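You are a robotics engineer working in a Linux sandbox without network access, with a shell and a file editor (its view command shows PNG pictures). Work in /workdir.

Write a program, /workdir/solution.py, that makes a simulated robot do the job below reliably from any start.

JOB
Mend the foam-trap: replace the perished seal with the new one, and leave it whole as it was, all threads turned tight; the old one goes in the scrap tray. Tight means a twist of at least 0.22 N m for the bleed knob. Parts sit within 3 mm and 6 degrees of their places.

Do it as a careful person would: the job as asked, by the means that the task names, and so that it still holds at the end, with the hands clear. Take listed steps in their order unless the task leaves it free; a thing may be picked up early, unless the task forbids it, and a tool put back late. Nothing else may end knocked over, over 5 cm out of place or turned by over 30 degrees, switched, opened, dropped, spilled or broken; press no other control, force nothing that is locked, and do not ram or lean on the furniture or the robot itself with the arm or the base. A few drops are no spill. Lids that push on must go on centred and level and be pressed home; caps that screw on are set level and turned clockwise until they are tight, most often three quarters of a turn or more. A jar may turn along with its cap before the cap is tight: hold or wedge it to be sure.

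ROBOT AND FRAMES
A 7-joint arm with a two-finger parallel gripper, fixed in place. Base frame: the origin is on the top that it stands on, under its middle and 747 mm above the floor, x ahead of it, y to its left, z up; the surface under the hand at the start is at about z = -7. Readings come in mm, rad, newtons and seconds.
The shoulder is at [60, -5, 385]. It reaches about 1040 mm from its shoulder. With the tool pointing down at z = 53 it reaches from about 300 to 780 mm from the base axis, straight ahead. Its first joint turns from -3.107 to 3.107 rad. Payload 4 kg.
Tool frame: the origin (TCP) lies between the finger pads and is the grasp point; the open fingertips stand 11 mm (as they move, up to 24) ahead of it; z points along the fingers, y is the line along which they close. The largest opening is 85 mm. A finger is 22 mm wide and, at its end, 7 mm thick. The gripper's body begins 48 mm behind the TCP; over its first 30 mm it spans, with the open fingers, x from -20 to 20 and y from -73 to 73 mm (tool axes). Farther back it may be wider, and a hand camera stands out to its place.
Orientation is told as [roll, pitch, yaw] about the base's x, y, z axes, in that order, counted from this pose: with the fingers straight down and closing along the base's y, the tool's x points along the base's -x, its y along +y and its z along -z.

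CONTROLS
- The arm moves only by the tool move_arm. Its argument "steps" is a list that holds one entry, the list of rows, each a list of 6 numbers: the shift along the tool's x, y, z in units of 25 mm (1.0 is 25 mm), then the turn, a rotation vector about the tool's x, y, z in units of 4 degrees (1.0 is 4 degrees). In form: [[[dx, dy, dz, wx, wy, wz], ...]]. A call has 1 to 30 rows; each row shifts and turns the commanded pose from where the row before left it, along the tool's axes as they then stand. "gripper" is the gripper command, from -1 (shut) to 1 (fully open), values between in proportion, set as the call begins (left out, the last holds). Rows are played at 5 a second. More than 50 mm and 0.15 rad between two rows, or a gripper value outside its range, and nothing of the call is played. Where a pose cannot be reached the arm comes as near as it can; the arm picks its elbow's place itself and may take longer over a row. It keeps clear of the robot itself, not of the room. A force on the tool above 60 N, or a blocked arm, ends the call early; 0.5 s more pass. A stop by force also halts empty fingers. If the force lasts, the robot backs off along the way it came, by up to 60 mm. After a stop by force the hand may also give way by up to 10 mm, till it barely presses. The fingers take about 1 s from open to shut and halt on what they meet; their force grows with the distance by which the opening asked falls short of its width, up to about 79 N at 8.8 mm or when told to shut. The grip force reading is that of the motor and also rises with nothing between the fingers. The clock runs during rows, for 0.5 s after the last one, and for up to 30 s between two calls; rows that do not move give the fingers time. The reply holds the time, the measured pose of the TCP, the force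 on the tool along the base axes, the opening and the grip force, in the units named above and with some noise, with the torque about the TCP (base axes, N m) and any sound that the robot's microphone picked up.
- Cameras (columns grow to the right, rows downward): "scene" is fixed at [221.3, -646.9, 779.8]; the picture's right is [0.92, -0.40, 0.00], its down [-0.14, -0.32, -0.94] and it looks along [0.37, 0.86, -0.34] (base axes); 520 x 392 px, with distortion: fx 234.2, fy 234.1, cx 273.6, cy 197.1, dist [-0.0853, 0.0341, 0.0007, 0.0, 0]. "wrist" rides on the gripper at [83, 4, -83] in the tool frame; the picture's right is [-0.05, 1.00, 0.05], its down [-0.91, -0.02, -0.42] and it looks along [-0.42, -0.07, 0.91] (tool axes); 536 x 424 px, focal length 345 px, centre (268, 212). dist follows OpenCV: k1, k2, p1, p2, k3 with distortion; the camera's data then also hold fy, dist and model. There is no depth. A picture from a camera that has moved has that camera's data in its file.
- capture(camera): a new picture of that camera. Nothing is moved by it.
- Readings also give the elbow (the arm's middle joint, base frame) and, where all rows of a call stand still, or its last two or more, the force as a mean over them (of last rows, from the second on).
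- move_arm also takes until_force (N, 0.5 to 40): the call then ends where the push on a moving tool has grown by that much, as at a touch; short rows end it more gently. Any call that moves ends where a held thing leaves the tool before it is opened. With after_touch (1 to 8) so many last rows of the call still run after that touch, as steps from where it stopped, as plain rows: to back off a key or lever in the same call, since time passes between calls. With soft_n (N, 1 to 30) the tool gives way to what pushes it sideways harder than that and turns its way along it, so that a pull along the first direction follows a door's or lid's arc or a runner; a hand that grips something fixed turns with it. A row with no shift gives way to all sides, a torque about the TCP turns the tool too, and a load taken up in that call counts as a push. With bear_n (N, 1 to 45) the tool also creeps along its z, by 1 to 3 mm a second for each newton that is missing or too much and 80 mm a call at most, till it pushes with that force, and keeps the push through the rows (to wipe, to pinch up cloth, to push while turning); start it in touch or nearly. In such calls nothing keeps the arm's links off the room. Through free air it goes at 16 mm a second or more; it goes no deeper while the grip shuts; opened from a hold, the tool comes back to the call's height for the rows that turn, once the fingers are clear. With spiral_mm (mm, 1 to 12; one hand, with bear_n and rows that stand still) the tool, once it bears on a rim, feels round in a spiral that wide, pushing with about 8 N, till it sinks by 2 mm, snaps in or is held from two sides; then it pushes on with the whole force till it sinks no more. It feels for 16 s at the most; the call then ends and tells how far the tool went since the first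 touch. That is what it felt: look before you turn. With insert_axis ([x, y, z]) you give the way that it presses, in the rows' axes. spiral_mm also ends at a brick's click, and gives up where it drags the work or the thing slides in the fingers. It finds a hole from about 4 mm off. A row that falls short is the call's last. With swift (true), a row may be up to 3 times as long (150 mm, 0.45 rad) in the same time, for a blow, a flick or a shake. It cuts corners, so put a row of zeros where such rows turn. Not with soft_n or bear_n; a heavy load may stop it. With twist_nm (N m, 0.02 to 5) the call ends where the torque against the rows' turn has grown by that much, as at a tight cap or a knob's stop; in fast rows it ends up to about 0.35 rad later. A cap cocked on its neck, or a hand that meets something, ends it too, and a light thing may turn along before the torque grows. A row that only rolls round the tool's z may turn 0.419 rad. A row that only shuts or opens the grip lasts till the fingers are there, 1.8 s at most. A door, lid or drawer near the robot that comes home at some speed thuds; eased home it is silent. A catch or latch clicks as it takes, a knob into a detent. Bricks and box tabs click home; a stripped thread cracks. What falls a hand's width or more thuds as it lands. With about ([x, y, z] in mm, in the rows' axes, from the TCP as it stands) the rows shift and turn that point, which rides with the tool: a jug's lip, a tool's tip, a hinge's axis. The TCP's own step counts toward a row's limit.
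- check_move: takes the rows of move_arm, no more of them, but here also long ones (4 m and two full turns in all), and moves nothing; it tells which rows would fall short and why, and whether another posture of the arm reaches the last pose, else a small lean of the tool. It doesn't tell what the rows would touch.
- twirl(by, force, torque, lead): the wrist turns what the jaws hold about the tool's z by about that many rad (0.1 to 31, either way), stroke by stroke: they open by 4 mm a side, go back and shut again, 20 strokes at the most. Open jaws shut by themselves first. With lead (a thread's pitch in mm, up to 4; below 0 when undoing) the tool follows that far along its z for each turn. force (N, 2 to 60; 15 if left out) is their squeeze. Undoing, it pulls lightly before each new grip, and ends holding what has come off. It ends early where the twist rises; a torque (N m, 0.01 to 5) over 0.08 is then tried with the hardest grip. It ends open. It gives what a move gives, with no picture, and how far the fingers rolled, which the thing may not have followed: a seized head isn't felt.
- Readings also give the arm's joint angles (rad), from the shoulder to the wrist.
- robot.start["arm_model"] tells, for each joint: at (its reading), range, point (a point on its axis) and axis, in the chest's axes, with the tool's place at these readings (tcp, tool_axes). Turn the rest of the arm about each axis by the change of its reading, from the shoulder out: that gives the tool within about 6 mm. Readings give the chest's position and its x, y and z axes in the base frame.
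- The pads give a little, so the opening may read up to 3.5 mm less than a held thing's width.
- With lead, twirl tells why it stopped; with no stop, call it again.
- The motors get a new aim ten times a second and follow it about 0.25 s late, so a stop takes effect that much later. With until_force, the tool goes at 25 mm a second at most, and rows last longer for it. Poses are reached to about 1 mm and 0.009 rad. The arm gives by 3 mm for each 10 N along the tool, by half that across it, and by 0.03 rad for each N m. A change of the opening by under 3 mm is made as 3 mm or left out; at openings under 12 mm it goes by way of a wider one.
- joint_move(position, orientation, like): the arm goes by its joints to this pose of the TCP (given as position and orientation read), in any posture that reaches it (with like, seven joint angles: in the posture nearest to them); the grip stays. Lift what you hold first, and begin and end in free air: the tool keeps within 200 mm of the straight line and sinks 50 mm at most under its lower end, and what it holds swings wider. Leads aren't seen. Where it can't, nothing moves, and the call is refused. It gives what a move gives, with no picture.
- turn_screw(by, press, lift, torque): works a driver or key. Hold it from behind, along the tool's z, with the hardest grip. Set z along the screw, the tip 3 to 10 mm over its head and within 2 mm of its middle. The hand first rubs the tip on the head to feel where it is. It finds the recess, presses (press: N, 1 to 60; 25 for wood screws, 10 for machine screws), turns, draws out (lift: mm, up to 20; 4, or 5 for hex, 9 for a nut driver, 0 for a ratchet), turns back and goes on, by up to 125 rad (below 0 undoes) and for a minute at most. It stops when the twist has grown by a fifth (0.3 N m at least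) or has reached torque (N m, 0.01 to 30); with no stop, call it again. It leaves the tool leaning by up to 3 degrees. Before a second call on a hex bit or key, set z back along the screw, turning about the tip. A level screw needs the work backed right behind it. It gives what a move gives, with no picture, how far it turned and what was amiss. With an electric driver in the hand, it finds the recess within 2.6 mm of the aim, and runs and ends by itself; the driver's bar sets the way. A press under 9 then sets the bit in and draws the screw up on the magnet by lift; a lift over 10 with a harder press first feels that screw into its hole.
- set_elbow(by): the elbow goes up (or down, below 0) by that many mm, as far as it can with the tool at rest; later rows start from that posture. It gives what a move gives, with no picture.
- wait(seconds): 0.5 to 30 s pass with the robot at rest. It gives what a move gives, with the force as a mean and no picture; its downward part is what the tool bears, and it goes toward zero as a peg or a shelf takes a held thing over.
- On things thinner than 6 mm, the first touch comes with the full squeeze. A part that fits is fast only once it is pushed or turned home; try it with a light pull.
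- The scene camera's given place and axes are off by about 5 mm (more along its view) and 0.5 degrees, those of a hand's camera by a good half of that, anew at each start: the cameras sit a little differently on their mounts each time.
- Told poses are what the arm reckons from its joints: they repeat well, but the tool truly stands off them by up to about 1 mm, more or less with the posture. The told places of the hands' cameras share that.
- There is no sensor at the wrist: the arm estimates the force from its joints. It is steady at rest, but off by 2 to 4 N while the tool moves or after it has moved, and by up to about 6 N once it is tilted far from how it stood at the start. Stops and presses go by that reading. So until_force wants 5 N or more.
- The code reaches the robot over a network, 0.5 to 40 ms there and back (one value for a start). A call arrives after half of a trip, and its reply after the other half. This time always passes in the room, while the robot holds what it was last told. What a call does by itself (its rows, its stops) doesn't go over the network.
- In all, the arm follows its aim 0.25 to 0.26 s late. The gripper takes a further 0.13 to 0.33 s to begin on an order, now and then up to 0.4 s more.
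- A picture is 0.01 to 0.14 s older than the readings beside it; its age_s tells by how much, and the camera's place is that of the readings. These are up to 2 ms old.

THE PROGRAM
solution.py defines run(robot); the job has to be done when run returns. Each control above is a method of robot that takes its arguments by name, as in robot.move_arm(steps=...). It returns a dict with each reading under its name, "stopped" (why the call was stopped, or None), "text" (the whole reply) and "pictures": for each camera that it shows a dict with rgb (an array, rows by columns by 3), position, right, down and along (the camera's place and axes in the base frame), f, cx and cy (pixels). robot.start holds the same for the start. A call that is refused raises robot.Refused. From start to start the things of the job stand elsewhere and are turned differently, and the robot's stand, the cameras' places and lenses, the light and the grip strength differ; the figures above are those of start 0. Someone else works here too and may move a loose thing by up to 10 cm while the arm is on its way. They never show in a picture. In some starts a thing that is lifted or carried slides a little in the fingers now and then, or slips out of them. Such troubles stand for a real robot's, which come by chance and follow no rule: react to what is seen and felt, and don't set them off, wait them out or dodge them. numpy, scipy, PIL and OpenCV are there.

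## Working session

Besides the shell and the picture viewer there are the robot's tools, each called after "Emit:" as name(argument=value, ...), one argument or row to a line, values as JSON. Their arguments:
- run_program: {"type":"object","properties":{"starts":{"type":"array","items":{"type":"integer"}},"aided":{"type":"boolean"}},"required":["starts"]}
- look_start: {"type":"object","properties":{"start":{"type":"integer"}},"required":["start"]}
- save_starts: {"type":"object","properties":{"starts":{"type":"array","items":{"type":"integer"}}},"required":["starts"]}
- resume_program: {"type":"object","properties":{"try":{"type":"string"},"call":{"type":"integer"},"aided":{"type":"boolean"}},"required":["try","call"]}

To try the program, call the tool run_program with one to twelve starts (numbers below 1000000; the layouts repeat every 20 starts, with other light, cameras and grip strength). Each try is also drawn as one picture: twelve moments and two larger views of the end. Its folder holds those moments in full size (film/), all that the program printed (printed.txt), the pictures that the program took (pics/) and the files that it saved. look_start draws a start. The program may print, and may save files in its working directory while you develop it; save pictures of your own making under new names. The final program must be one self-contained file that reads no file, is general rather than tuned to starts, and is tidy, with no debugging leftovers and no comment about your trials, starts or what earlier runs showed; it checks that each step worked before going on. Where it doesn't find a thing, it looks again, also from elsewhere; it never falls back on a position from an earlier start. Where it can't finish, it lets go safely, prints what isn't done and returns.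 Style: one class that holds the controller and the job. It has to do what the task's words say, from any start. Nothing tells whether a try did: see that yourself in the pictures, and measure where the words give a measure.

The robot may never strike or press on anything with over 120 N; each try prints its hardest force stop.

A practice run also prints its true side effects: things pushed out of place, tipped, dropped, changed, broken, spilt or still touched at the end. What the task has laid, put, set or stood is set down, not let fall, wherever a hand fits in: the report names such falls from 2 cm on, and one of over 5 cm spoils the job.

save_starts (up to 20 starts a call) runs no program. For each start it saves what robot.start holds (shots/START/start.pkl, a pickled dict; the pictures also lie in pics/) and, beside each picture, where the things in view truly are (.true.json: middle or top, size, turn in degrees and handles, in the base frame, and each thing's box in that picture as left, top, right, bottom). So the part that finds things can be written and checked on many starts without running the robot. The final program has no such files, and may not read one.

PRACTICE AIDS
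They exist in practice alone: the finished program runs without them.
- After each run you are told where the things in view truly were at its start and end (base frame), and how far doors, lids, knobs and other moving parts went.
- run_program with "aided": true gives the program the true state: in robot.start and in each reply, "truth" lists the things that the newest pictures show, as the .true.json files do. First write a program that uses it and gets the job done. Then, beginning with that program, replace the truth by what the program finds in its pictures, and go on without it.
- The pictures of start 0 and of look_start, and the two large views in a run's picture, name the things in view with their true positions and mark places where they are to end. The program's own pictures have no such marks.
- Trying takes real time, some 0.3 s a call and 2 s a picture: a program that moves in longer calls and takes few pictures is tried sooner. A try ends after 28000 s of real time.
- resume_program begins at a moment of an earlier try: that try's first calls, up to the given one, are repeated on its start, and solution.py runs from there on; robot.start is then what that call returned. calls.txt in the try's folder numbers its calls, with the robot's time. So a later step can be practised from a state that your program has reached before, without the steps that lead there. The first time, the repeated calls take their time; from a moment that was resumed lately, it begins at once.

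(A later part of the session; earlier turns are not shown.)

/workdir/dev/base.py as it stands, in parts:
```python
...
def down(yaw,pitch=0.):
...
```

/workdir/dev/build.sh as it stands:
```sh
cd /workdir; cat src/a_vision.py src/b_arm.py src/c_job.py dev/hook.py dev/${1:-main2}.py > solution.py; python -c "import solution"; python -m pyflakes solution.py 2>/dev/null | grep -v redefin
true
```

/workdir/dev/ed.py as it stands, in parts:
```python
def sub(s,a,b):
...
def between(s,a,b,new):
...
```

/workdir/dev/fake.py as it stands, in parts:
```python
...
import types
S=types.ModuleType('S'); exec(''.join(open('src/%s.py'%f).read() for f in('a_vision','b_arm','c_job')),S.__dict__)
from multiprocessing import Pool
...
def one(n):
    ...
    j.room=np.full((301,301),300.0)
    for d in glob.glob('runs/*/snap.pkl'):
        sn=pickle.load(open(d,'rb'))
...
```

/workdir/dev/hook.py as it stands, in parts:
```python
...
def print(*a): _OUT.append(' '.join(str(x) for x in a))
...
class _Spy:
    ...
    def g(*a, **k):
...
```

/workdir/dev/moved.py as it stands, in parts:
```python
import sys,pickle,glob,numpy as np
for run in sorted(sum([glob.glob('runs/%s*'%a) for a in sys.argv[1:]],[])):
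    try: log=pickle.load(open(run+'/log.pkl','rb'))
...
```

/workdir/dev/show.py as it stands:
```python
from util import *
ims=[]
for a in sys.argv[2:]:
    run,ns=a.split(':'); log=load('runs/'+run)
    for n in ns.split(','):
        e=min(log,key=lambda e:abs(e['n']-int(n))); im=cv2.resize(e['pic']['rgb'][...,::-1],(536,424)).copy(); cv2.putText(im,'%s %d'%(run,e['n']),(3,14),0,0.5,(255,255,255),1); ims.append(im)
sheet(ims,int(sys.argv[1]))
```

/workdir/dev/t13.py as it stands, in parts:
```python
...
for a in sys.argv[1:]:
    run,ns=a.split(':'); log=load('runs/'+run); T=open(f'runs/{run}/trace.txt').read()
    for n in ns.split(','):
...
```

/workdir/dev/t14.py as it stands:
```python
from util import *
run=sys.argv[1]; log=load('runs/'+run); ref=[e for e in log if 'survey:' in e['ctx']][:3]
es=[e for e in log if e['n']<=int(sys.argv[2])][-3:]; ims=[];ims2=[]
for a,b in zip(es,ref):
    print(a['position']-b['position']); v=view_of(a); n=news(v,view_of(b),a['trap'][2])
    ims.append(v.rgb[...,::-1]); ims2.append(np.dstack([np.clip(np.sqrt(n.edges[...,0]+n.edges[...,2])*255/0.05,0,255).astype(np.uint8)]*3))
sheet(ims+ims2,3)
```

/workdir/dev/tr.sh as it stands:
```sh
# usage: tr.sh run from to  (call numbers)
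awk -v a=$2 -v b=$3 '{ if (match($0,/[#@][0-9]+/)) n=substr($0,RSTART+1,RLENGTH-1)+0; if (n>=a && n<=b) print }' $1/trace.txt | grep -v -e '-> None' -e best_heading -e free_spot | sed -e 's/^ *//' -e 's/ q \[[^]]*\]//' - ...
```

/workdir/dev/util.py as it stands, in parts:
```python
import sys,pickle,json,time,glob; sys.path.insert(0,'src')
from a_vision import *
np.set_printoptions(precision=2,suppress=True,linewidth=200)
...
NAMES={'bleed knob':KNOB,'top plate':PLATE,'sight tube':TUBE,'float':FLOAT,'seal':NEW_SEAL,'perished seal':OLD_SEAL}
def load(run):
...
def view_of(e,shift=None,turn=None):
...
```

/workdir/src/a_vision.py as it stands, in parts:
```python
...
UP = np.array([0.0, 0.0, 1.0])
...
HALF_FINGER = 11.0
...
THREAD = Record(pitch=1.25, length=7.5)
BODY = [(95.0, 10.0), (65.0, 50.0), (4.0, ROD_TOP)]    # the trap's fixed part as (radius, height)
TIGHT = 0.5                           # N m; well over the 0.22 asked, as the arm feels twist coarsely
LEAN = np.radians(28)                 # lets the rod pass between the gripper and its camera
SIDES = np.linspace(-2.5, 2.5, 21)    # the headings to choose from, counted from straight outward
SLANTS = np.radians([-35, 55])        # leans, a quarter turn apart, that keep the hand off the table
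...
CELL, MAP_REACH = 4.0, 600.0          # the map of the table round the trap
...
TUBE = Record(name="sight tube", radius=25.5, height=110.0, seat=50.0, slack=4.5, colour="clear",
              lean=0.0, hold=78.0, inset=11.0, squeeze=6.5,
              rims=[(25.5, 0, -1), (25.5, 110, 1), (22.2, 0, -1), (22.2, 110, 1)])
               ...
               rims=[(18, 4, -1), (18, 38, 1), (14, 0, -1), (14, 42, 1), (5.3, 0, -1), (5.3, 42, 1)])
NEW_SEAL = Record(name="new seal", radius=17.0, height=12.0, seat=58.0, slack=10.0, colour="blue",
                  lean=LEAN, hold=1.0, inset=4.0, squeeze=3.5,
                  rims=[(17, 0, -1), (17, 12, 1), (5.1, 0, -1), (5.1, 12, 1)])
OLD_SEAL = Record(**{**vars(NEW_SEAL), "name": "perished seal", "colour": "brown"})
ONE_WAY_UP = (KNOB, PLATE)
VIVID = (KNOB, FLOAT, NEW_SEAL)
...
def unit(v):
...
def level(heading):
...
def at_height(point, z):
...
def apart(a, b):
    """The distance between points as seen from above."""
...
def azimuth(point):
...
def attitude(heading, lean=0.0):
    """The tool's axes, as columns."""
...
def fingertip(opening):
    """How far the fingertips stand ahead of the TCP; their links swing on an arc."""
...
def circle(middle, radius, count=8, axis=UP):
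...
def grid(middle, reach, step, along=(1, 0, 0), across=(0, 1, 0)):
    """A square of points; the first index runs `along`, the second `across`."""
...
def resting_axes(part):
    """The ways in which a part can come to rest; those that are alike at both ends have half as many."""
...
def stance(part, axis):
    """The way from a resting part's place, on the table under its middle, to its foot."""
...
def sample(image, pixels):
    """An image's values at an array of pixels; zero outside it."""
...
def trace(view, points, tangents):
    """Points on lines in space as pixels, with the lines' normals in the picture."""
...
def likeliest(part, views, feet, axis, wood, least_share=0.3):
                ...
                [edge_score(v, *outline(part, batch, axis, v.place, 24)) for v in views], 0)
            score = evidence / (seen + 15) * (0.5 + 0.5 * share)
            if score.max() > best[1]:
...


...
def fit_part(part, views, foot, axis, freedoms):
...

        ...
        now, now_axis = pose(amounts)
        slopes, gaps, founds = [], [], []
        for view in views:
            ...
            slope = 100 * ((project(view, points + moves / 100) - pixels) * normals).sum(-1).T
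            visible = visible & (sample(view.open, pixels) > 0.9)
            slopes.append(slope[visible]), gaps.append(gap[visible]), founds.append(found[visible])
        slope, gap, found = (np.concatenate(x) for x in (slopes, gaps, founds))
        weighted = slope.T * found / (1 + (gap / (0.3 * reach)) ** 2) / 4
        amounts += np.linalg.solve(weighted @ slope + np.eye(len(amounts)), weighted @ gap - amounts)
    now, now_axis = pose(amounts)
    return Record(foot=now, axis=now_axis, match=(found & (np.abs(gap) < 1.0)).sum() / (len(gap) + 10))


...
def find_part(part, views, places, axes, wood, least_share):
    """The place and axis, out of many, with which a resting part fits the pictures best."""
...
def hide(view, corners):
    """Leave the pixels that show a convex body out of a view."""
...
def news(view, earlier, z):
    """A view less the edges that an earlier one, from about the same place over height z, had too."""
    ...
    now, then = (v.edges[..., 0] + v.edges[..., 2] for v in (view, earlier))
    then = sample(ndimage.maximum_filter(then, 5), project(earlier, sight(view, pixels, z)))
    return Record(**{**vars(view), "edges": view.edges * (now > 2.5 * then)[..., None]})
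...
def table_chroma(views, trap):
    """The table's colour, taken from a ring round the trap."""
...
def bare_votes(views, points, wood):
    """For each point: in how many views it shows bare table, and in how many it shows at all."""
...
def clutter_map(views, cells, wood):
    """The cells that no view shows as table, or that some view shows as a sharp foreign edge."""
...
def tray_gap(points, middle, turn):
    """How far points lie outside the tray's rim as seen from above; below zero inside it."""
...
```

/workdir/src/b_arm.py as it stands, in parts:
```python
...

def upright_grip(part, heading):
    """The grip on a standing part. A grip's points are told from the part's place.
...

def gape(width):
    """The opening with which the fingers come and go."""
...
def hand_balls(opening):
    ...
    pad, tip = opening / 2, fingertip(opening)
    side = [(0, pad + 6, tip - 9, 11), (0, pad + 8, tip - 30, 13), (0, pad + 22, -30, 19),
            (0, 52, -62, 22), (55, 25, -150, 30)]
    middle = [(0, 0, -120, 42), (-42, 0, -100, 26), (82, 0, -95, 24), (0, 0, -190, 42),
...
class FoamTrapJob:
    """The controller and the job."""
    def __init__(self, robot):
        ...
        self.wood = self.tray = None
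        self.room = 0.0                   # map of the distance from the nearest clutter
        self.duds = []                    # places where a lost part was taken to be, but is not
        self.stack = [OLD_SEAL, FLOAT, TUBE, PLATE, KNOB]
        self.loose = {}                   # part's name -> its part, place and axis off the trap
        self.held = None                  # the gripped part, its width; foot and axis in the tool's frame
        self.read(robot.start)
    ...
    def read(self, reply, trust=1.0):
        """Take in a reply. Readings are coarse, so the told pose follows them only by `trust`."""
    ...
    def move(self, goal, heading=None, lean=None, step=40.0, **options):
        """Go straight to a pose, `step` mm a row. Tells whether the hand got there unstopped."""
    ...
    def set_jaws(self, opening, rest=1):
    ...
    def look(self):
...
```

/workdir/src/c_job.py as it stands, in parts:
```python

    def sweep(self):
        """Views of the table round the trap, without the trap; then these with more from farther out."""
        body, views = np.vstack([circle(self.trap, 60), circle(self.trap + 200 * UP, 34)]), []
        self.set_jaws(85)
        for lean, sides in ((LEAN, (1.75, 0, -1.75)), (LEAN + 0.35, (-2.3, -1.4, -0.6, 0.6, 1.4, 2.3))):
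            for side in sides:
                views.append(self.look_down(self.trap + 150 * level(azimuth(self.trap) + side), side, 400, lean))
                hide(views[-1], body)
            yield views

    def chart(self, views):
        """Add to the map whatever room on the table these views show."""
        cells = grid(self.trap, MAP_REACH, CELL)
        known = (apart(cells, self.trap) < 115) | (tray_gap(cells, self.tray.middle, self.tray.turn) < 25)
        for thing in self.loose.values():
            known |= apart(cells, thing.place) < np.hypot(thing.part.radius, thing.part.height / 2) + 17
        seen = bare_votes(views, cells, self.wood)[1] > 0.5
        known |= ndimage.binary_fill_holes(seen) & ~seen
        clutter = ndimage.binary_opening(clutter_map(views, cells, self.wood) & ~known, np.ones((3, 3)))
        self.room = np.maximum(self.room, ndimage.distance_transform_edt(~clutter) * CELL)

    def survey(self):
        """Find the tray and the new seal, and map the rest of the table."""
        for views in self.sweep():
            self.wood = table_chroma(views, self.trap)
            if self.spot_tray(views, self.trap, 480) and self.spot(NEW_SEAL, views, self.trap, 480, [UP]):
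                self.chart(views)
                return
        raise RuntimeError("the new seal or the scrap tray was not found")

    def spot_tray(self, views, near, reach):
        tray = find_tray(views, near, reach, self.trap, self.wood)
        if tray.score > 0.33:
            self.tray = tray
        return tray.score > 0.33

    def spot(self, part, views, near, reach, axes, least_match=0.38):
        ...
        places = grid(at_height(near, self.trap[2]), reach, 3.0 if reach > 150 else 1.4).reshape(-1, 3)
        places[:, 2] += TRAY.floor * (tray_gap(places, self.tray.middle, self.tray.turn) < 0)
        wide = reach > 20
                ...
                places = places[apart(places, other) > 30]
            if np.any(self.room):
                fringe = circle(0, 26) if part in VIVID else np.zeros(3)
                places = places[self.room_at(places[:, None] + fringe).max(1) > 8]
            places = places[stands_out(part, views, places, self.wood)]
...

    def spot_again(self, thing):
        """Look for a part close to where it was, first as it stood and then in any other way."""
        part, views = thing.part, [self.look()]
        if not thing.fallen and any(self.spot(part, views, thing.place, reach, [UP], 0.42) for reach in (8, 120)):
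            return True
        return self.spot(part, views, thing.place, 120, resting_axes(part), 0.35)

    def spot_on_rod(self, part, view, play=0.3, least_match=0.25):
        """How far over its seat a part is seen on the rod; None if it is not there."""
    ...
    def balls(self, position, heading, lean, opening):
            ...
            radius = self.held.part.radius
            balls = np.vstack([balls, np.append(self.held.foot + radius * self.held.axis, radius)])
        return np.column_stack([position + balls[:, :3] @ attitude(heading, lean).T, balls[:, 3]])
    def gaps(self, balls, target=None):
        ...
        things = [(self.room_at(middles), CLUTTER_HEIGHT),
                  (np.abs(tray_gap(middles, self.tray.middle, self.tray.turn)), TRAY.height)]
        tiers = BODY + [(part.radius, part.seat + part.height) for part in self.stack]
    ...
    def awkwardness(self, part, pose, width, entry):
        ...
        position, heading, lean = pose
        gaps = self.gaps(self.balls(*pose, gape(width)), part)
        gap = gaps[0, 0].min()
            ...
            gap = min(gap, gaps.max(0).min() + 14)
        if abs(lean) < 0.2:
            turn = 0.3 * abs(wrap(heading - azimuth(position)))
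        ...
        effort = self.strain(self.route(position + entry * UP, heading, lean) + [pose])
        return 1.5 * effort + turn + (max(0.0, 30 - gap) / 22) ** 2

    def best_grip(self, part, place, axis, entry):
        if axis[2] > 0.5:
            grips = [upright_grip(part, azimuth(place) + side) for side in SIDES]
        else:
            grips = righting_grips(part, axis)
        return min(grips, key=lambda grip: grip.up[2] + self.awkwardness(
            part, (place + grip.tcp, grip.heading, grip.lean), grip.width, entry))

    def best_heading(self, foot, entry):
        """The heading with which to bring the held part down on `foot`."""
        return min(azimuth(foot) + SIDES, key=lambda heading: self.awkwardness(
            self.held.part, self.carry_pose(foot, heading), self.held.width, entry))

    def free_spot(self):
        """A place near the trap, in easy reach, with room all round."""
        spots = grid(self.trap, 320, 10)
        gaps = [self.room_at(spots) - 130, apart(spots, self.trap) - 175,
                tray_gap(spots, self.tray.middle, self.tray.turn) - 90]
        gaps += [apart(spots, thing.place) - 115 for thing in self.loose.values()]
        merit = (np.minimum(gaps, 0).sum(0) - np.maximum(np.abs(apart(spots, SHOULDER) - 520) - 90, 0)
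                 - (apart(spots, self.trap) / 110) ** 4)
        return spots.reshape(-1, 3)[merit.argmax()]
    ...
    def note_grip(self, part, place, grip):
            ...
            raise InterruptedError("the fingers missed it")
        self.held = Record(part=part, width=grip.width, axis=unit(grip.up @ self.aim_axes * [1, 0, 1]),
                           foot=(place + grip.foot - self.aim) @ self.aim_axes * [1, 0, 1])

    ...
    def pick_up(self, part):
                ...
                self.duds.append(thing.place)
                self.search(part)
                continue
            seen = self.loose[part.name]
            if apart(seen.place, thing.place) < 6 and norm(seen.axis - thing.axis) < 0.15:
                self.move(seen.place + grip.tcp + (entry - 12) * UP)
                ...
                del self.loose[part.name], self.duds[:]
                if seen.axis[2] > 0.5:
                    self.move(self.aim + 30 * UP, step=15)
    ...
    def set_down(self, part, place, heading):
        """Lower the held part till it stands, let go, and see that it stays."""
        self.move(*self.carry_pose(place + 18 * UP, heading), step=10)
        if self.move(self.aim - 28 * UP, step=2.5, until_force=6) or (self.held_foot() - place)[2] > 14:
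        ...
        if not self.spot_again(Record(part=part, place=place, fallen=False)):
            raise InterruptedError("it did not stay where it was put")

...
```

```bash
cd /workdir && sh dev/tr.sh runs/021_start2 79 101 | grep -e '^#' -e best_grip -e find_part | cut -c1-190; sh dev/tr.sh runs/021_start7 336 346 | grep -e '^#' | cut -c1-120; python dev/show.py 3 021_start2:75,83,88
```

```text
@79 find_part (bleed knob,0.30) -> {part=bleed knob place=[205.59 477.87 -10. ] axis=[ 0. 0. -1.] fallen=True match=0.92 score=0.54} TRUE [205. 478. -10.] tilt 0
@79 best_grip (bleed knob,54.00) -> {heading=0.00 lean=-0.61 width=32.00 foot=[-16. 0. 11.] up=[1. 0. 0.] tcp=[10.66 -0. 27.12]} TRUE [205. 478. -10.] tilt 0
#80 340.1 [473.6,161.1,399.5] F [1.6,-2.2,0.5] w 54.1 0.2 
#81 344.8 [215.3,477.3,400.4] F [1.0,2.3,2.5] w 54.1 0.0 
#82 347.1 [214.7,477.9,71.2] F [1.9,-0.2,2.9] w 54.1 0.1 
@83 find_part (bleed knob,0.30) -> {part=bleed knob place=[205.47 478.21 -10.23] fallen=True match=0.75 score=0.44} TRUE [205. 478. -10.] tilt 0
@83 best_grip (bleed knob,54.00) -> {heading=1.28 lean=0.00 width=32.00 foot=[0. 0. 0.] up=[0. 0. 1.] tcp=[-0. 0. 27.58]} TRUE [205. 478. -10.] tilt 0
#84 348.4 [214.8,477.7,71.1] F [1.7,1.3,4.1] w 54.1 0.0 
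#85 357.9 [215.2,477.9,294.9] F [-0.7,2.4,1.4] w 54.1 0.1 
#86 361.6 [205.5,478.3,294.3] F [0.9,0.0,0.3] w 54.1 0.1 
#87 371.1 [204.9,477.9,70.5] F [-0.6,0.1,0.6] w 54.1 0.0 
@88 find_part (bleed knob,0.30) -> {part=bleed knob place=[205.42 477.92 -9.82] fallen=True match=0.82 score=0.48} TRUE [205. 478. -10.] tilt 0
#89 372.1 [204.9,477.2,59.6] F [1.4,0.5,0.6] w 54.1 0.0 
#90 374.4 [204.8,476.8,16.8] F [0.8,1.0,1.4] w 54.1 0.1 
#91 376.4 [205.4,477.9,18.2] F [1.1,0.6,3.7] w 31.2 29.7 
#92 377.4 [205.2,477.7,48.1] F [-0.6,1.1,0.4] w 31.2 29.4 
#93 379.6 [204.6,477.6,298.1] F [0.3,1.3,0.3] w 31.2 28.8 
#94 380.3 [209.2,475.8,297.4] F [-0.9,1.3,0.6] w 31.2 28.7 
#95 381.3 [247.9,461.3,232.2] F [0.0,0.8,-0.4] w 31.2 28.9 
#96 382.9 [308.8,440.5,51.9] F [0.4,0.8,0.6] w 31.2 29.5 
#97 383.8 [308.2,439.2,34.3] F [1.5,-0.9,0.4] w 31.2 28.9 
#98 386.4 [308.1,440.1,18.2] F [1.7,0.0,1.3] w 31.2 29.1 STOP row 11
#99 387.8 [308.1,440.1,18.1] F [1.7,0.1,0.7] w 54.3 0.0 
#100 388.9 [307.7,439.5,58.1] F [1.2,1.8,0.0] w 54.3 0.3 
@101 find_part (bleed knob,0.00) -> {part=bleed knob place=[308.33 440.23 -9.9 ] fallen=False match=0.76 score=0.41} TRUE [308. 441. -10.] tilt 0
#337 943.5 [567.8,254.7,63.5] F [-1.5,0.3,4.1] w 56.4 0.0 
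#338 945.8 [568.2,254.6,19.5] F [-1.2,0.2,2.8] w 56.4 0.0 
#339 951.3 [569.4,255.8,22.6] F [1.4,1.2,5.3] w 35.7 15.7 
#340 956.8 [569.6,255.9,22.7] F [1.8,0.4,5.9] w 35.1 31.2 
#341 957.7 [567.5,254.8,49.4] F [0.0,0.5,-0.8] w 35.1 30.9 
#342 958.8 [568.0,255.3,56.5] F [-0.3,0.4,-2.4] w 35.1 31.0 
#343 960.5 [638.1,260.6,68.6] F [-1.0,0.5,-0.4] w 35.1 31.3 
#345 962.9 [726.9,303.5,68.3] F [-2.0,1.2,0.6] w 35.1 31.5 
```

View /workdir/dev/t.png

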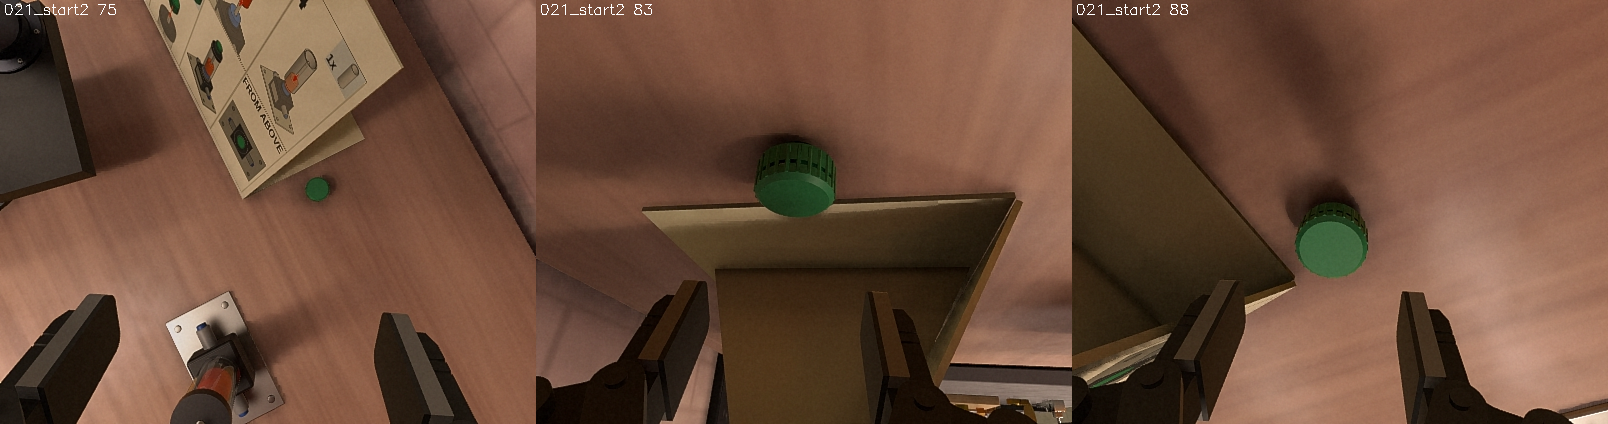

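```bash
cd /workdir && python - <<'E'
import sys,re; sys.path.insert(0,'dev')
from ed import *
s=open('src/a_vision.py').read()
s=sub(s,"ndimage.maximum_filter(then, 5)","ndimage.maximum_filter(then * earlier.open, 5)")
s=sub(s,"BODY = [(95.0, 10.0),","BODY = [(90.0, 10.0),")
open('src/a_vision.py','w').write(s)

s=open('src/b_arm.py').read()
s=between(s,"def upright_grip","def gape",'''def working_grip(part, heading):
    """The grip on a standing part with which it goes onto the rod and off it.

    A grip's points are told from the part's place: `tcp` is where the hand goes, and `foot` and
    `up` are what is to be lowest, and to point up, when the part is set down.
    """
    axes = attitude(heading, part.lean)
    corner = part.hold * UP - part.inset * level(heading)
    return Record(heading=heading, lean=part.lean, width=2 * part.radius, foot=np.zeros(3), up=UP,
                  tcp=corner + HALF_FINGER * axes[:, 0] - fingertip(2 * part.radius) * axes[:, 2],
                  axis=UP, makeshift=False)


def makeshift_grips(part, axis):
    """Grips that only fetch a part from a cramped place, or give it a quarter turn toward upright."""
    middle = stance(part, axis) + part.height / 2 * axis

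    def grip(heading, lean, up=UP, width=2 * part.radius):
        fingers = attitude(heading, lean)[:, 2]
        half = part.height / 2 if abs(up @ axis) > 0.5 else part.radius
        tip = middle + 5 * fingers + max(0.0, half - 30) * up
        tip[2] = max(tip[2], 1.5 + HALF_FINGER * abs(np.sin(lean)))
        return Record(heading=heading, lean=lean, width=width, foot=middle - half * up, up=up,
                      tcp=tip - fingertip(width) * fingers, axis=axis, makeshift=True)

    top, compass = np.arctan2(axis[1], axis[0]), np.arange(12) * np.pi / 6
    if axis[2] > 0.5:
        return [grip(heading, SLANTS[0]) for heading in compass]
    if axis[2] < -0.5:
        rising, fetches = compass, []
    else:
        rising = [top] if part in ONE_WAY_UP else [top, top + np.pi]
        fetches = [grip(top, 0.0), grip(top + np.pi, 0.0)]
        fetches += [grip(top + turn, lean, width=part.height) for turn in (np.pi / 2, -np.pi / 2)
                    for lean in (0.0, *SLANTS) if part is not TUBE]
    return fetches + [grip(side + turn, lean, level(side))
                      for side in rising for turn, lean in zip((0, np.pi), SLANTS)]


''')
s=sub(s,"""    side = [(0, pad + 6, tip - 9, 11), (0, pad + 8, tip - 30, 13), (0, pad + 22, -30, 19),
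            (0, 52, -62, 22), (55, 25, -150, 30)]""","""    side = [(-6, pad + 4, tip - 5, 7), (6, pad + 4, tip - 5, 7), (0, pad + 8, tip - 30, 13),
            (0, pad + 22, -30, 19), (0, 52, -62, 22), (55, 25, -150, 30)]""")
s=sub(s,"""        self.room = 0.0                   # map of the distance from the nearest clutter
        self.duds = []                    # places where a lost part was taken to be, but is not
""","""        self.first_views = []             # of the table, before anything was moved
        self.room = None                  # map of the distance from the nearest clutter
        self.duds = []                    # places where the part in hand was sought or set down in vain
""")
s=sub(s,"# the gripped part, its width; foot and axis in the tool's frame","# the gripped part, with its grip in the tool's frame")
open('src/b_arm.py','w').write(s)

s=open('src/c_job.py').read()
s=s.replace("upright_grip","working_grip").replace("held.axis","held.up")
s=between(s,"    def sweep(self):","    def spot_tray",'''    def sweep(self):
        """Views of the table round the trap, always from the same places: first of the near part,
        then of all of it."""
        views = []
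        self.set_jaws(85)
        for lean, sides in ((LEAN, (1.75, 0, -1.75)), (LEAN + 0.35, (-2.3, -1.4, -0.6, 0.6, 1.4, 2.3))):
            for side in sides:
                spot = (self.first_views[len(views)].hand if self.first_views
                        else self.trap + 150 * level(azimuth(self.trap) + side))
                views.append(self.look_down(spot, side, 400, lean))
                hide(views[-1], np.vstack([circle(self.trap, 45), circle(self.trap + 200 * UP, 34)]))
            yield views

    def survey(self):
        """Find the tray and the new seal, and map the rest of the table."""
        near, views = map(list, self.sweep())
        self.wood = table_chroma(near, self.trap)
        if not any(self.spot_tray(some, self.trap, 480) and self.spot(NEW_SEAL, some, self.trap, 480, [UP])
                   for some in (near, views)):
            raise RuntimeError("the new seal or the scrap tray was not found")
        cells, seal = grid(self.trap, MAP_REACH, CELL), self.loose[NEW_SEAL.name].place
        seen = bare_votes(views, cells, self.wood)[1] > 0.5
        known = ((apart(cells, self.trap) < 115) | (apart(cells, seal) < 35) | (self.off_tray(cells) < 25)
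                 | ndimage.binary_fill_holes(seen) & ~seen)
        clutter = clutter_map(near, cells, self.wood) & clutter_map(views, cells, self.wood) & ~known
        self.room = ndimage.distance_transform_edt(~ndimage.binary_opening(clutter, np.ones((3, 3)))) * CELL
        for view in views:
            hide(view, circle(seal + 6 * UP, 32))
        self.first_views = views
        self.unfold()

    def off_tray(self, points):
        return tray_gap(points, self.tray.middle, self.tray.turn)

''')
s=sub(s,"(tray_gap(places, self.tray.middle, self.tray.turn) < 0)","(self.off_tray(places) < 0)")
s=sub(s,"tray_gap(middles, self.tray.middle, self.tray.turn)","self.off_tray(middles)")
s=sub(s,"""apart(spots, self.trap) - 175,
                tray_gap(spots, self.tray.middle, self.tray.turn) - 90]
        gaps += [apart(spots, thing.place) - 115 for thing in self.loose.values()]""","""apart(spots, self.trap) - 175, self.off_tray(spots) - 90]
        gaps += [apart(spots, thing.place) - 115 for thing in self.loose.values()]
        gaps += [apart(spots, dud) - 80 for dud in self.duds]""")
s=sub(s,"if np.any(self.room):","if self.room is not None:")
s=between(s,"    def spot_again","    def spot_on_rod",'''    def spot_again(self, thing):
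        """Look for a part close to where it was; one that may have fallen, in every way it can lie."""
        part, views = thing.part, [self.look()]
        if thing.fallen:
            return self.spot(part, views, thing.place, 20, resting_axes(part))
        return any(self.spot(part, views, thing.place, reach, [UP], 0.42) for reach in (8, 120))

''')
s=sub(s,"""            self.chart(views)
            if self.spot(part, views, self.trap, 560, resting_axes(part)):
                self.chart(views)
                return
""","""            changes = [news(*pair, self.trap[2]) for pair in zip(views, self.first_views)]
            if self.spot(part, changes, self.trap, 560, resting_axes(part), 0.3):
                return
""")
s=between(s,"        gaps = self.gaps(self.balls(*pose, gape(width)), part)","        if abs(lean) < 0.2:",'''        gaps = self.gaps(np.vstack([self.balls(*pose, opening) for opening in (width, gape(width))]), part)
        cramp = (max(0.0, 30 - gaps[0, 0].min()) / 22) ** 2
        if apart(position, self.trap) > 25:
            cramp += (max(0.0, 12 - gaps.max(0)[1:].min()) / 10) ** 2
''')
s=sub(s,"return 1.5 * effort + turn + (max(0.0, 30 - gap) / 22) ** 2","return 1.5 * effort + turn + cramp")
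s=between(s,"    def best_grip","    def free_spot",'''    def best_grip(self, part, place, axis, entry):
        """The least awkward grip; one that only fetches the part has to be better by far."""
        grips = [working_grip(part, azimuth(place) + side) for side in SIDES if axis[2] > 0.5]
        if part not in self.stack:
            grips += makeshift_grips(part, axis)
        for grip in grips:
            grip.cost = 1.5 * grip.makeshift * grip.up[2] + self.awkwardness(
                part, (place + grip.tcp, grip.heading, grip.lean), grip.width, entry)
        return min(grips, key=lambda grip: grip.cost)

    def best_heading(self, foot, entry):
        """The heading with which to bring the held part down on `foot`, and to leave it handy."""
        def cost(heading):
            part, pose = self.held.part, self.carry_pose(foot, heading)
            axis = attitude(*pose[1:]) @ self.held.axis
            later = self.best_grip(part, foot, axis, entry).cost if axis[2] < 0.5 else 0.0
            return self.awkwardness(part, pose, self.held.width, entry) + later

        return min(azimuth(foot) + SIDES, key=cost)

''')
s=sub(s,"""        self.held = Record(part=part, width=grip.width, axis=unit(grip.up @ self.aim_axes * [1, 0, 1]),
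""","""        self.held = Record(part=part, width=grip.width, makeshift=grip.makeshift,
                           axis=grip.axis @ self.aim_axes, up=unit(grip.up @ self.aim_axes * [1, 0, 1]),
""")
s=sub(s,"if seen.axis[2] > 0.5:","if not grip.makeshift:")
s=between(s,'''        self.move(*self.carry_pose(place + 18 * UP, heading), step=10)''','''            raise InterruptedError("it did not stay''','''        makeshift = self.held.makeshift
        doubt = 25 if makeshift else 14
        self.move(*self.carry_pose(place + (doubt + 4) * UP, heading), step=10)
        if self.move(self.aim - 2 * doubt * UP, step=2.5, until_force=6) or (self.held_foot() - place)[2] > doubt:
            self.duds.append(place)
            raise InterruptedError("it found no footing")
        self.let_go()
        if not self.spot_again(Record(part=part, place=place, fallen=makeshift)):
''')
s=sub(s,"""                    self.search(part)
        raise RuntimeError(f"the {part.name} could not be put""","""                    self.search(part)
                if part is OLD_SEAL and part.name in self.loose and self.off_tray(self.loose[part.name].place) < -10:
                    return
        raise RuntimeError(f"the {part.name} could not be put""")
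open('src/c_job.py','w').write(s)
E
cat > dev/t15.py <<'E'
# offline wide search with change detection, and close looks
import sys,re,types,pickle,glob,time; sys.path.insert(0,'dev')
from util import *
S=types.ModuleType('S'); exec(''.join(open('src/%s.py'%f).read() for f in('a_vision','b_arm','c_job')),S.__dict__)
P={p.name:p for p in (S.KNOB,S.PLATE,S.TUBE,S.FLOAT,S.NEW_SEAL,S.OLD_SEAL)}
def one(run):
    log=load(run); T=open(run+'/trace.txt').read(); sn=pickle.load(open(run+'/snap.pkl','rb')); out=[]
    def vs(es):
        v=[view_of(e) for e in es]
        for x in v: hide(x,np.vstack([circle(es[0]['trap'],45),circle(es[0]['trap']+200*UP,34)]))
        return v
    ref=vs([e for e in log if 'survey:' in e['ctx']][:3])
    for v in ref: hide(v,circle(pickle.loads(sn[min(sn)])['loose']['new seal'].place+6*UP,32))
    for name,n in re.findall(r'DROP (.*?) at call (\d+)',T):
        n=int(n); es=[e for e in log if e['n']>n and 'search:'+name in e['ctx']][1:4]
        if len(es)<3 or es[0]['n']>n+14: continue
        j=S.FoamTrapJob.__new__(S.FoamTrapJob); vars(j).update(pickle.loads(sn[max(k for k in sn if k<=n)])); j.duds=[]; j.loose.pop(name,None)
        res=[]; fp=S.find_part; S.find_part=lambda *a:res.append((fp(*a),len(a[2]))) or res[-1][0]; t0=time.time()
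        ok=j.spot(P[name],[news(a,b,j.trap[2]) for a,b in zip(vs(es),ref)],j.trap,560,resting_axes(P[name]),0.3); S.find_part=fp
        f,cnt=res[0]; t=es[-1]['truth'][name.replace('new ','')]
        out.append('%s %d %s %s n%d %.0fs d%.0f tilt %.0f/%s m%.2f s%.2f'%(run[-6:],es[-1]['n'],name[:6],ok,cnt,time.time()-t0,apart(f.place,np.array(t['centre'])),np.degrees(np.arccos(f.axis[2])),t['tilt'],f.match,f.score)+(' %s vs %s'%(f.place.round(),t['centre']) if apart(f.place,np.array(t['centre']))>5 else ''))
    return '\n'.join(out)
from multiprocessing import Pool
print('\n'.join(Pool(2).map(one,sorted(glob.glob('runs/%s*'%sys.argv[1])))))
E
python dev/t15.py 021
```

```text
start0 81 bleed  True n146 1s d1 tilt 0/180 m0.52 s0.59
start0 256 top pl True n2297 4s d1 tilt 0/0 m0.74 s0.59
start0 293 sight  True n10021 22s d681 tilt 90/90 m0.40 s0.21 [ 65. 456.  -8.] vs [306.0, -180.0, -722.0]
start0 348 float True n455 1s d1 tilt 90/90 m0.45 s0.36
start0 382 perish True n3787 3s d0 tilt 0/180 m0.81 s0.46
start0 477 new se True n62 1s d1 tilt 90/90 m0.63 s0.25
start1 83 bleed  True n129 1s d223 tilt 180/0 m0.44 s0.44 [520. 362.  -4.] vs [297.0, 369.0, 186.0]
start1 166 top pl True n2111 4s d2 tilt 0/0 m0.47 s0.42
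start1 199 sight  False n7410 16s d34 tilt 90/90 m0.24 s0.14 [483. 409.  -4.] vs [452.0, 421.0, 21.0]
start1 317 float True n299 1s d1 tilt 90/90 m0.35 s0.27
start1 412 perish True n5778 5s d3 tilt 0/180 m0.73 s0.43
start1 475 new se True n143 1s d385 tilt 0/0 m0.45 s0.47 [268. 143.  -4.] vs [316.0, 525.0, 2.0]
start2 79 bleed  True n129 1s d1 tilt 0/0 m0.75 s0.59
start2 124 top pl True n3010 5s d2 tilt 0/0 m0.81 s0.53
start2 181 sight  True n14311 29s d802 tilt 90/90 m0.57 s0.32 [-11. 684. -10.] vs [623.0, 192.0, 16.0]
start2 217 float True n389 1s d2 tilt 0/0 m0.67 s0.57
start2 256 perish True n9220 7s d2 tilt 0/0 m0.86 s0.50
start2 300 new se False n0 1s d2092 tilt 0/90 m0.00 s0.00 [0. 0. 0.] vs [1336.0, -1610.0, -733.0]
start3 87 bleed  True n123 1s d3 tilt 0/180 m0.43 s0.54
start3 168 top pl True n1940 4s d2 tilt 0/0 m0.58 s0.54
start3 223 sight  True n10452 20s d2 tilt 90/90 m0.38 s0.22
start3 272 float True n519 1s d4 tilt 90/90 m0.45 s0.35
start3 342 perish True n10099 8s d118 tilt 0/0 m0.75 s0.47 [501. 166.  -3.] vs [440.0, 267.0, 61.0]
start3 416 new se True n160 1s d132 tilt 0/0 m0.43 s0.38 [467. 208.  -3.] vs [546.0, 102.0, 3.0]
start5 95 bleed  False n0 0s d3456 tilt 0/90 m0.00 s0.00 [0. 0. 0.] vs [-2578.0, -2302.0, -734.0]
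start5 131 top pl True n3817 6s d0 tilt 0/0 m0.67 s0.53
start5 168 sight  True n12403 26s d1 tilt 90/90 m0.45 s0.16
start5 364 float False n15 1s d732 tilt 90/90 m0.00 s0.00 [105. 211. -10.] vs [762.0, 536.0, 8.0]
start5 404 perish True n6827 5s d1 tilt 0/180 m0.74 s0.43
start5 576 new se True n138 1s d1 tilt 0/0 m0.52 s0.57
start6 73 bleed  True n140 1s d0 tilt 0/0 m0.62 s0.66
start6 116 top pl True n2993 5s d267 tilt 0/0 m0.77 s0.55 [ 459. -274.   -0.] vs [194.0, -307.0, 163.0]
start6 197 sight  True n11365 25s d0 tilt 90/90 m0.67 s0.24
start6 232 float True n291 1s d1 tilt 90/90 m0.42 s0.27
start6 294 perish True n8674 7s d131 tilt 0/0 m0.86 s0.48 [ 194. -438.    0.] vs [193.0, -307.0, 64.0]
start6 336 new se True n34 1s d1 tilt 90/90 m0.52 s0.29
start7 76 bleed  True n114 1s d3 tilt 0/180 m0.75 s0.44
start7 149 top pl True n1937 4s d1 tilt 0/0 m0.71 s0.50
start7 184 sight  True n10003 20s d1 tilt 90/90 m0.54 s0.16
start7 219 float True n416 1s d1 tilt 90/90 m0.49 s0.36
start7 314 perish True n7084 5s d2 tilt 0/0 m0.78 s0.44
start7 393 new se True n40 1s d1 tilt 90/90 m0.58 s0.24
start8 124 bleed  False n0 0s d965 tilt 90/87 m0.06 s0.00 [ 14.   3. -16.] vs [400.0, -881.0, 14.0]
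start8 170 top pl True n2496 4s d3 tilt 0/180 m0.71 s0.58
start8 331 sight  True n12822 23s d2 tilt 90/90 m0.60 s0.18
start8 449 float True n356 1s d1 tilt 0/0 m0.67 s0.54
start8 489 perish True n9124 6s d1 tilt 0/60 m0.42 s0.19
start8 526 new se False n0 0s d2537 tilt 0/90 m0.00 s0.00 [0. 0. 0.] vs [-749.0, 2424.0, -725.0]
```

```bash
cd /workdir && python - <<'E'
import sys,re; sys.path.insert(0,'dev')
from ed import *
s=open('src/a_vision.py').read()
s=sub(s,"score = evidence / (seen + 15) * (0.5","score = evidence / (np.maximum(seen, 15 + part.height / 2) + 15) * (0.5")
s=sub(s,"""            visible = visible & (sample(view.open, pixels) > 0.9)
            slopes.append(slope[visible]), gaps.append(gap[visible]), founds.append(found[visible])
        slope, gap, found = (np.concatenate(x) for x in (slopes, gaps, founds))
""","""            shown = visible & (sample(view.open, pixels) > 0.9)
            clues.append((slope[shown], gap[shown], found[shown]))
        slope, gap, found = map(np.concatenate, zip(*clues))
""")
s=sub(s,"slopes, gaps, founds = [], [], []","clues = []")
s=sub(s,"""    return Record(foot=now, axis=now_axis, match=(found & (np.abs(gap) < 1.0)).sum() / (len(gap) + 10))""",
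"""    match = (found & (np.abs(gap) < 1.0)).sum() / (max(len(gap), 0.6 * visible.sum()) + 10)
    return Record(foot=now, axis=now_axis, match=match)""")
open('src/a_vision.py','w').write(s)
s=open('src/c_job.py').read()
s=sub(s,"""                fringe = circle(0, 26) if part in VIVID else np.zeros(3)
                places = places[self.room_at(places[:, None] + fringe).max(1) > 8]""",
"""                fringe = circle(0, 36) if part in VIVID else np.zeros(3)
                places = places[self.room_at(places[:, None] + fringe).max(1) > part.radius]""")
open('src/c_job.py','w').write(s)
E
sed -i 's/        if len(es)<3 or/        if name[:2] not in sys.argv[2] or len(es)<3 or/' dev/t15.py; python dev/t15.py 021 si
cat > dev/t16.py <<'E'
# close looks, any pose
from util import *
import re
def arr(s): return np.array([float(x) for x in s.split()])
def one(run):
    log={e['n']:e for e in load(run)}; T=open(run+'/trace.txt').read(); out=[]; g=np.random.default_rng(0)
    for n,name in re.findall(r'@(\d+) spot_again \(\{part=(.*?) place',T):
        e=log[int(n)]; part=NAMES[name.replace('new ','')]; t=e['truth'][name.replace('new ','')]; c=np.array(t['centre'])
        if apart(c,e['position'])>60 or c[2]-e['trap'][2]>60: continue
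        z=e['trap'][2]+4*(name[0]=='p' and c[2]-e['trap'][2]>8)
        f=find_part(part,[view_of(e)],grid(at_height(c+g.normal(0,4,3),z),20,1.4).reshape(-1,3),resting_axes(part),e['wood'],0)
        tl=round(np.degrees(np.arccos(f.axis[2]))); d=apart(f.place,c); bad=d>2.5 or abs(tl-t['tilt'])>10 and not (part not in ONE_WAY_UP and t['tilt']==180 and tl==0)
        out.append('%s%s:%d m%.0f'%(n,name[0],t['tilt'],f.match*100)+(' BAD(%d d%.0f)'%(tl,d) if bad else '')+(' s%.2f'%f.score if f.score<0.16 else ''))
    return run[-6:]+' '+', '.join(out)
from multiprocessing import Pool
print('\n'.join(Pool(2).map(one,sorted(glob.glob('runs/%s*'%sys.argv[1])))))
E
time python dev/t16.py 021
```

```text
start0 293 sight  True n6935 16s d681 tilt 90/90 m0.37 s0.21 [ 65. 456.  -8.] vs [306.0, -180.0, -722.0]
start1 199 sight  False n5618 13s d34 tilt 90/90 m0.24 s0.14 [483. 409.  -4.] vs [452.0, 421.0, 21.0]
start2 181 sight  True n10004 24s d2 tilt 90/90 m0.59 s0.20
start3 223 sight  True n9155 19s d2 tilt 90/90 m0.38 s0.22
start5 168 sight  True n8923 18s d1 tilt 90/90 m0.46 s0.16
start6 197 sight  True n8234 18s d0 tilt 90/90 m0.67 s0.24
start7 184 sight  True n7196 16s d1 tilt 90/90 m0.54 s0.16
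start8 331 sight  True n10692 21s d2 tilt 90/90 m0.60 s0.18
start0 85b:180 m73, 89b:180 m70, 100b:90 m60, 104b:90 m51, 114b:90 m57, 118b:90 m51, 128b:90 m54, 144b:90 m69, 148b:90 m49, 158b:90 m54, 173b:90 m70, 177b:90 m49, 187b:90 m54, 203b:90 m50, 207b:90 m47, 260t:0 m90, 270t:0 m90, 386p:180 m78, 404p:180 m75, 423p:180 m76, 441p:180 m76, 452p:180 m71, 456n:0 m52, 481n:90 m72, 493n:0 m45, 497n:0 m67
start1 99b:90 m52, 116b:90 m70, 126b:0 m70, 131b:0 m72, 141b:0 m74, 321f:90 m45, 340f:90 m45, 344f:90 m58, 348f:90 m57, 416p:180 m79, 429p:180 m75, 449n:0 m62
start2 83b:0 m74, 88b:0 m82, 101b:0 m76, 128t:0 m89, 147t:0 m88, 157t:0 m85, 221f:0 m80, 231f:0 m73, 260p:0 m66, 272p:0 m70, 277n:0 m64
start3 91b:180 m70, 104b:90 m53, 108b:90 m48, 118b:90 m45, 122b:90 m46, 276f:90 m70, 395n:0 m55
start5 135t:0 m90, 145t:0 m88, 192s:90 m48, 196s:90 m48, 237s:90 m10 BAD(90 d35) s0.06, 408p:180 m69, 425p:180 m56, 443p:180 m62, 461p:180 m62, 479p:180 m61 BAD(0 d11), 497p:180 m65, 515p:180 m65, 534n:0 m70, 581n:0 m65
start6 78b:0 m72, 82b:0 m77, 92b:0 m79, 131t:90 m59, 135t:90 m76, 145t:90 m67, 149t:90 m93, 159t:0 m86, 163t:0 m92, 173t:0 m91, 236f:90 m76, 241f:90 m82, 245f:90 m79, 270f:180 m81, 310p:180 m78, 314n:0 m64, 341n:90 m81, 354n:0 m63, 358n:0 m64
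start7 81b:180 m77, 94b:90 m57, 98b:90 m80, 108b:0 m79, 113b:0 m79, 123b:0 m77, 153t:0 m79, 164t:0 m83, 236f:90 m72, 253f:90 m72, 318p:0 m73, 336p:0 m70, 363p:0 m71, 368n:0 m60, 397n:90 m75, 408n:0 m83, 412n:0 m66
start8 174t:180 m78, 184t:90 m62, 265t:90 m92, 269t:90 m91, 273t:90 m90, 277t:90 m91, 505n:0 m70
real	0m30.304s
user	0m56.487s
sys	0m1.739s
```

```bash
cd /workdir && python dev/t14.py 021_start0 293 && python -c "
import cv2; a=cv2.imread('dev/t.png'); cv2.imwrite('dev/t2.png',cv2.resize(a,None,fx=.6,fy=.6,interpolation=3))" && python dev/t14.py 021_start1 199 && python -c "
import cv2,numpy as np; a=cv2.imread('dev/t.png'); cv2.imwrite('dev/t.png',np.vstack([cv2.imread('dev/t2.png'),cv2.resize(a,None,fx=.6,fy=.6,interpolation=3)]))"
```

```text
[101.6  93.2   1.2]
[-0.2  0.2 -0.1]
[ 0.4  0.3 -0.6]
[-0.3  0.9 -0.6]
[-0.4  1.  -0.4]
[-0.1 -0.3  0.1]
```

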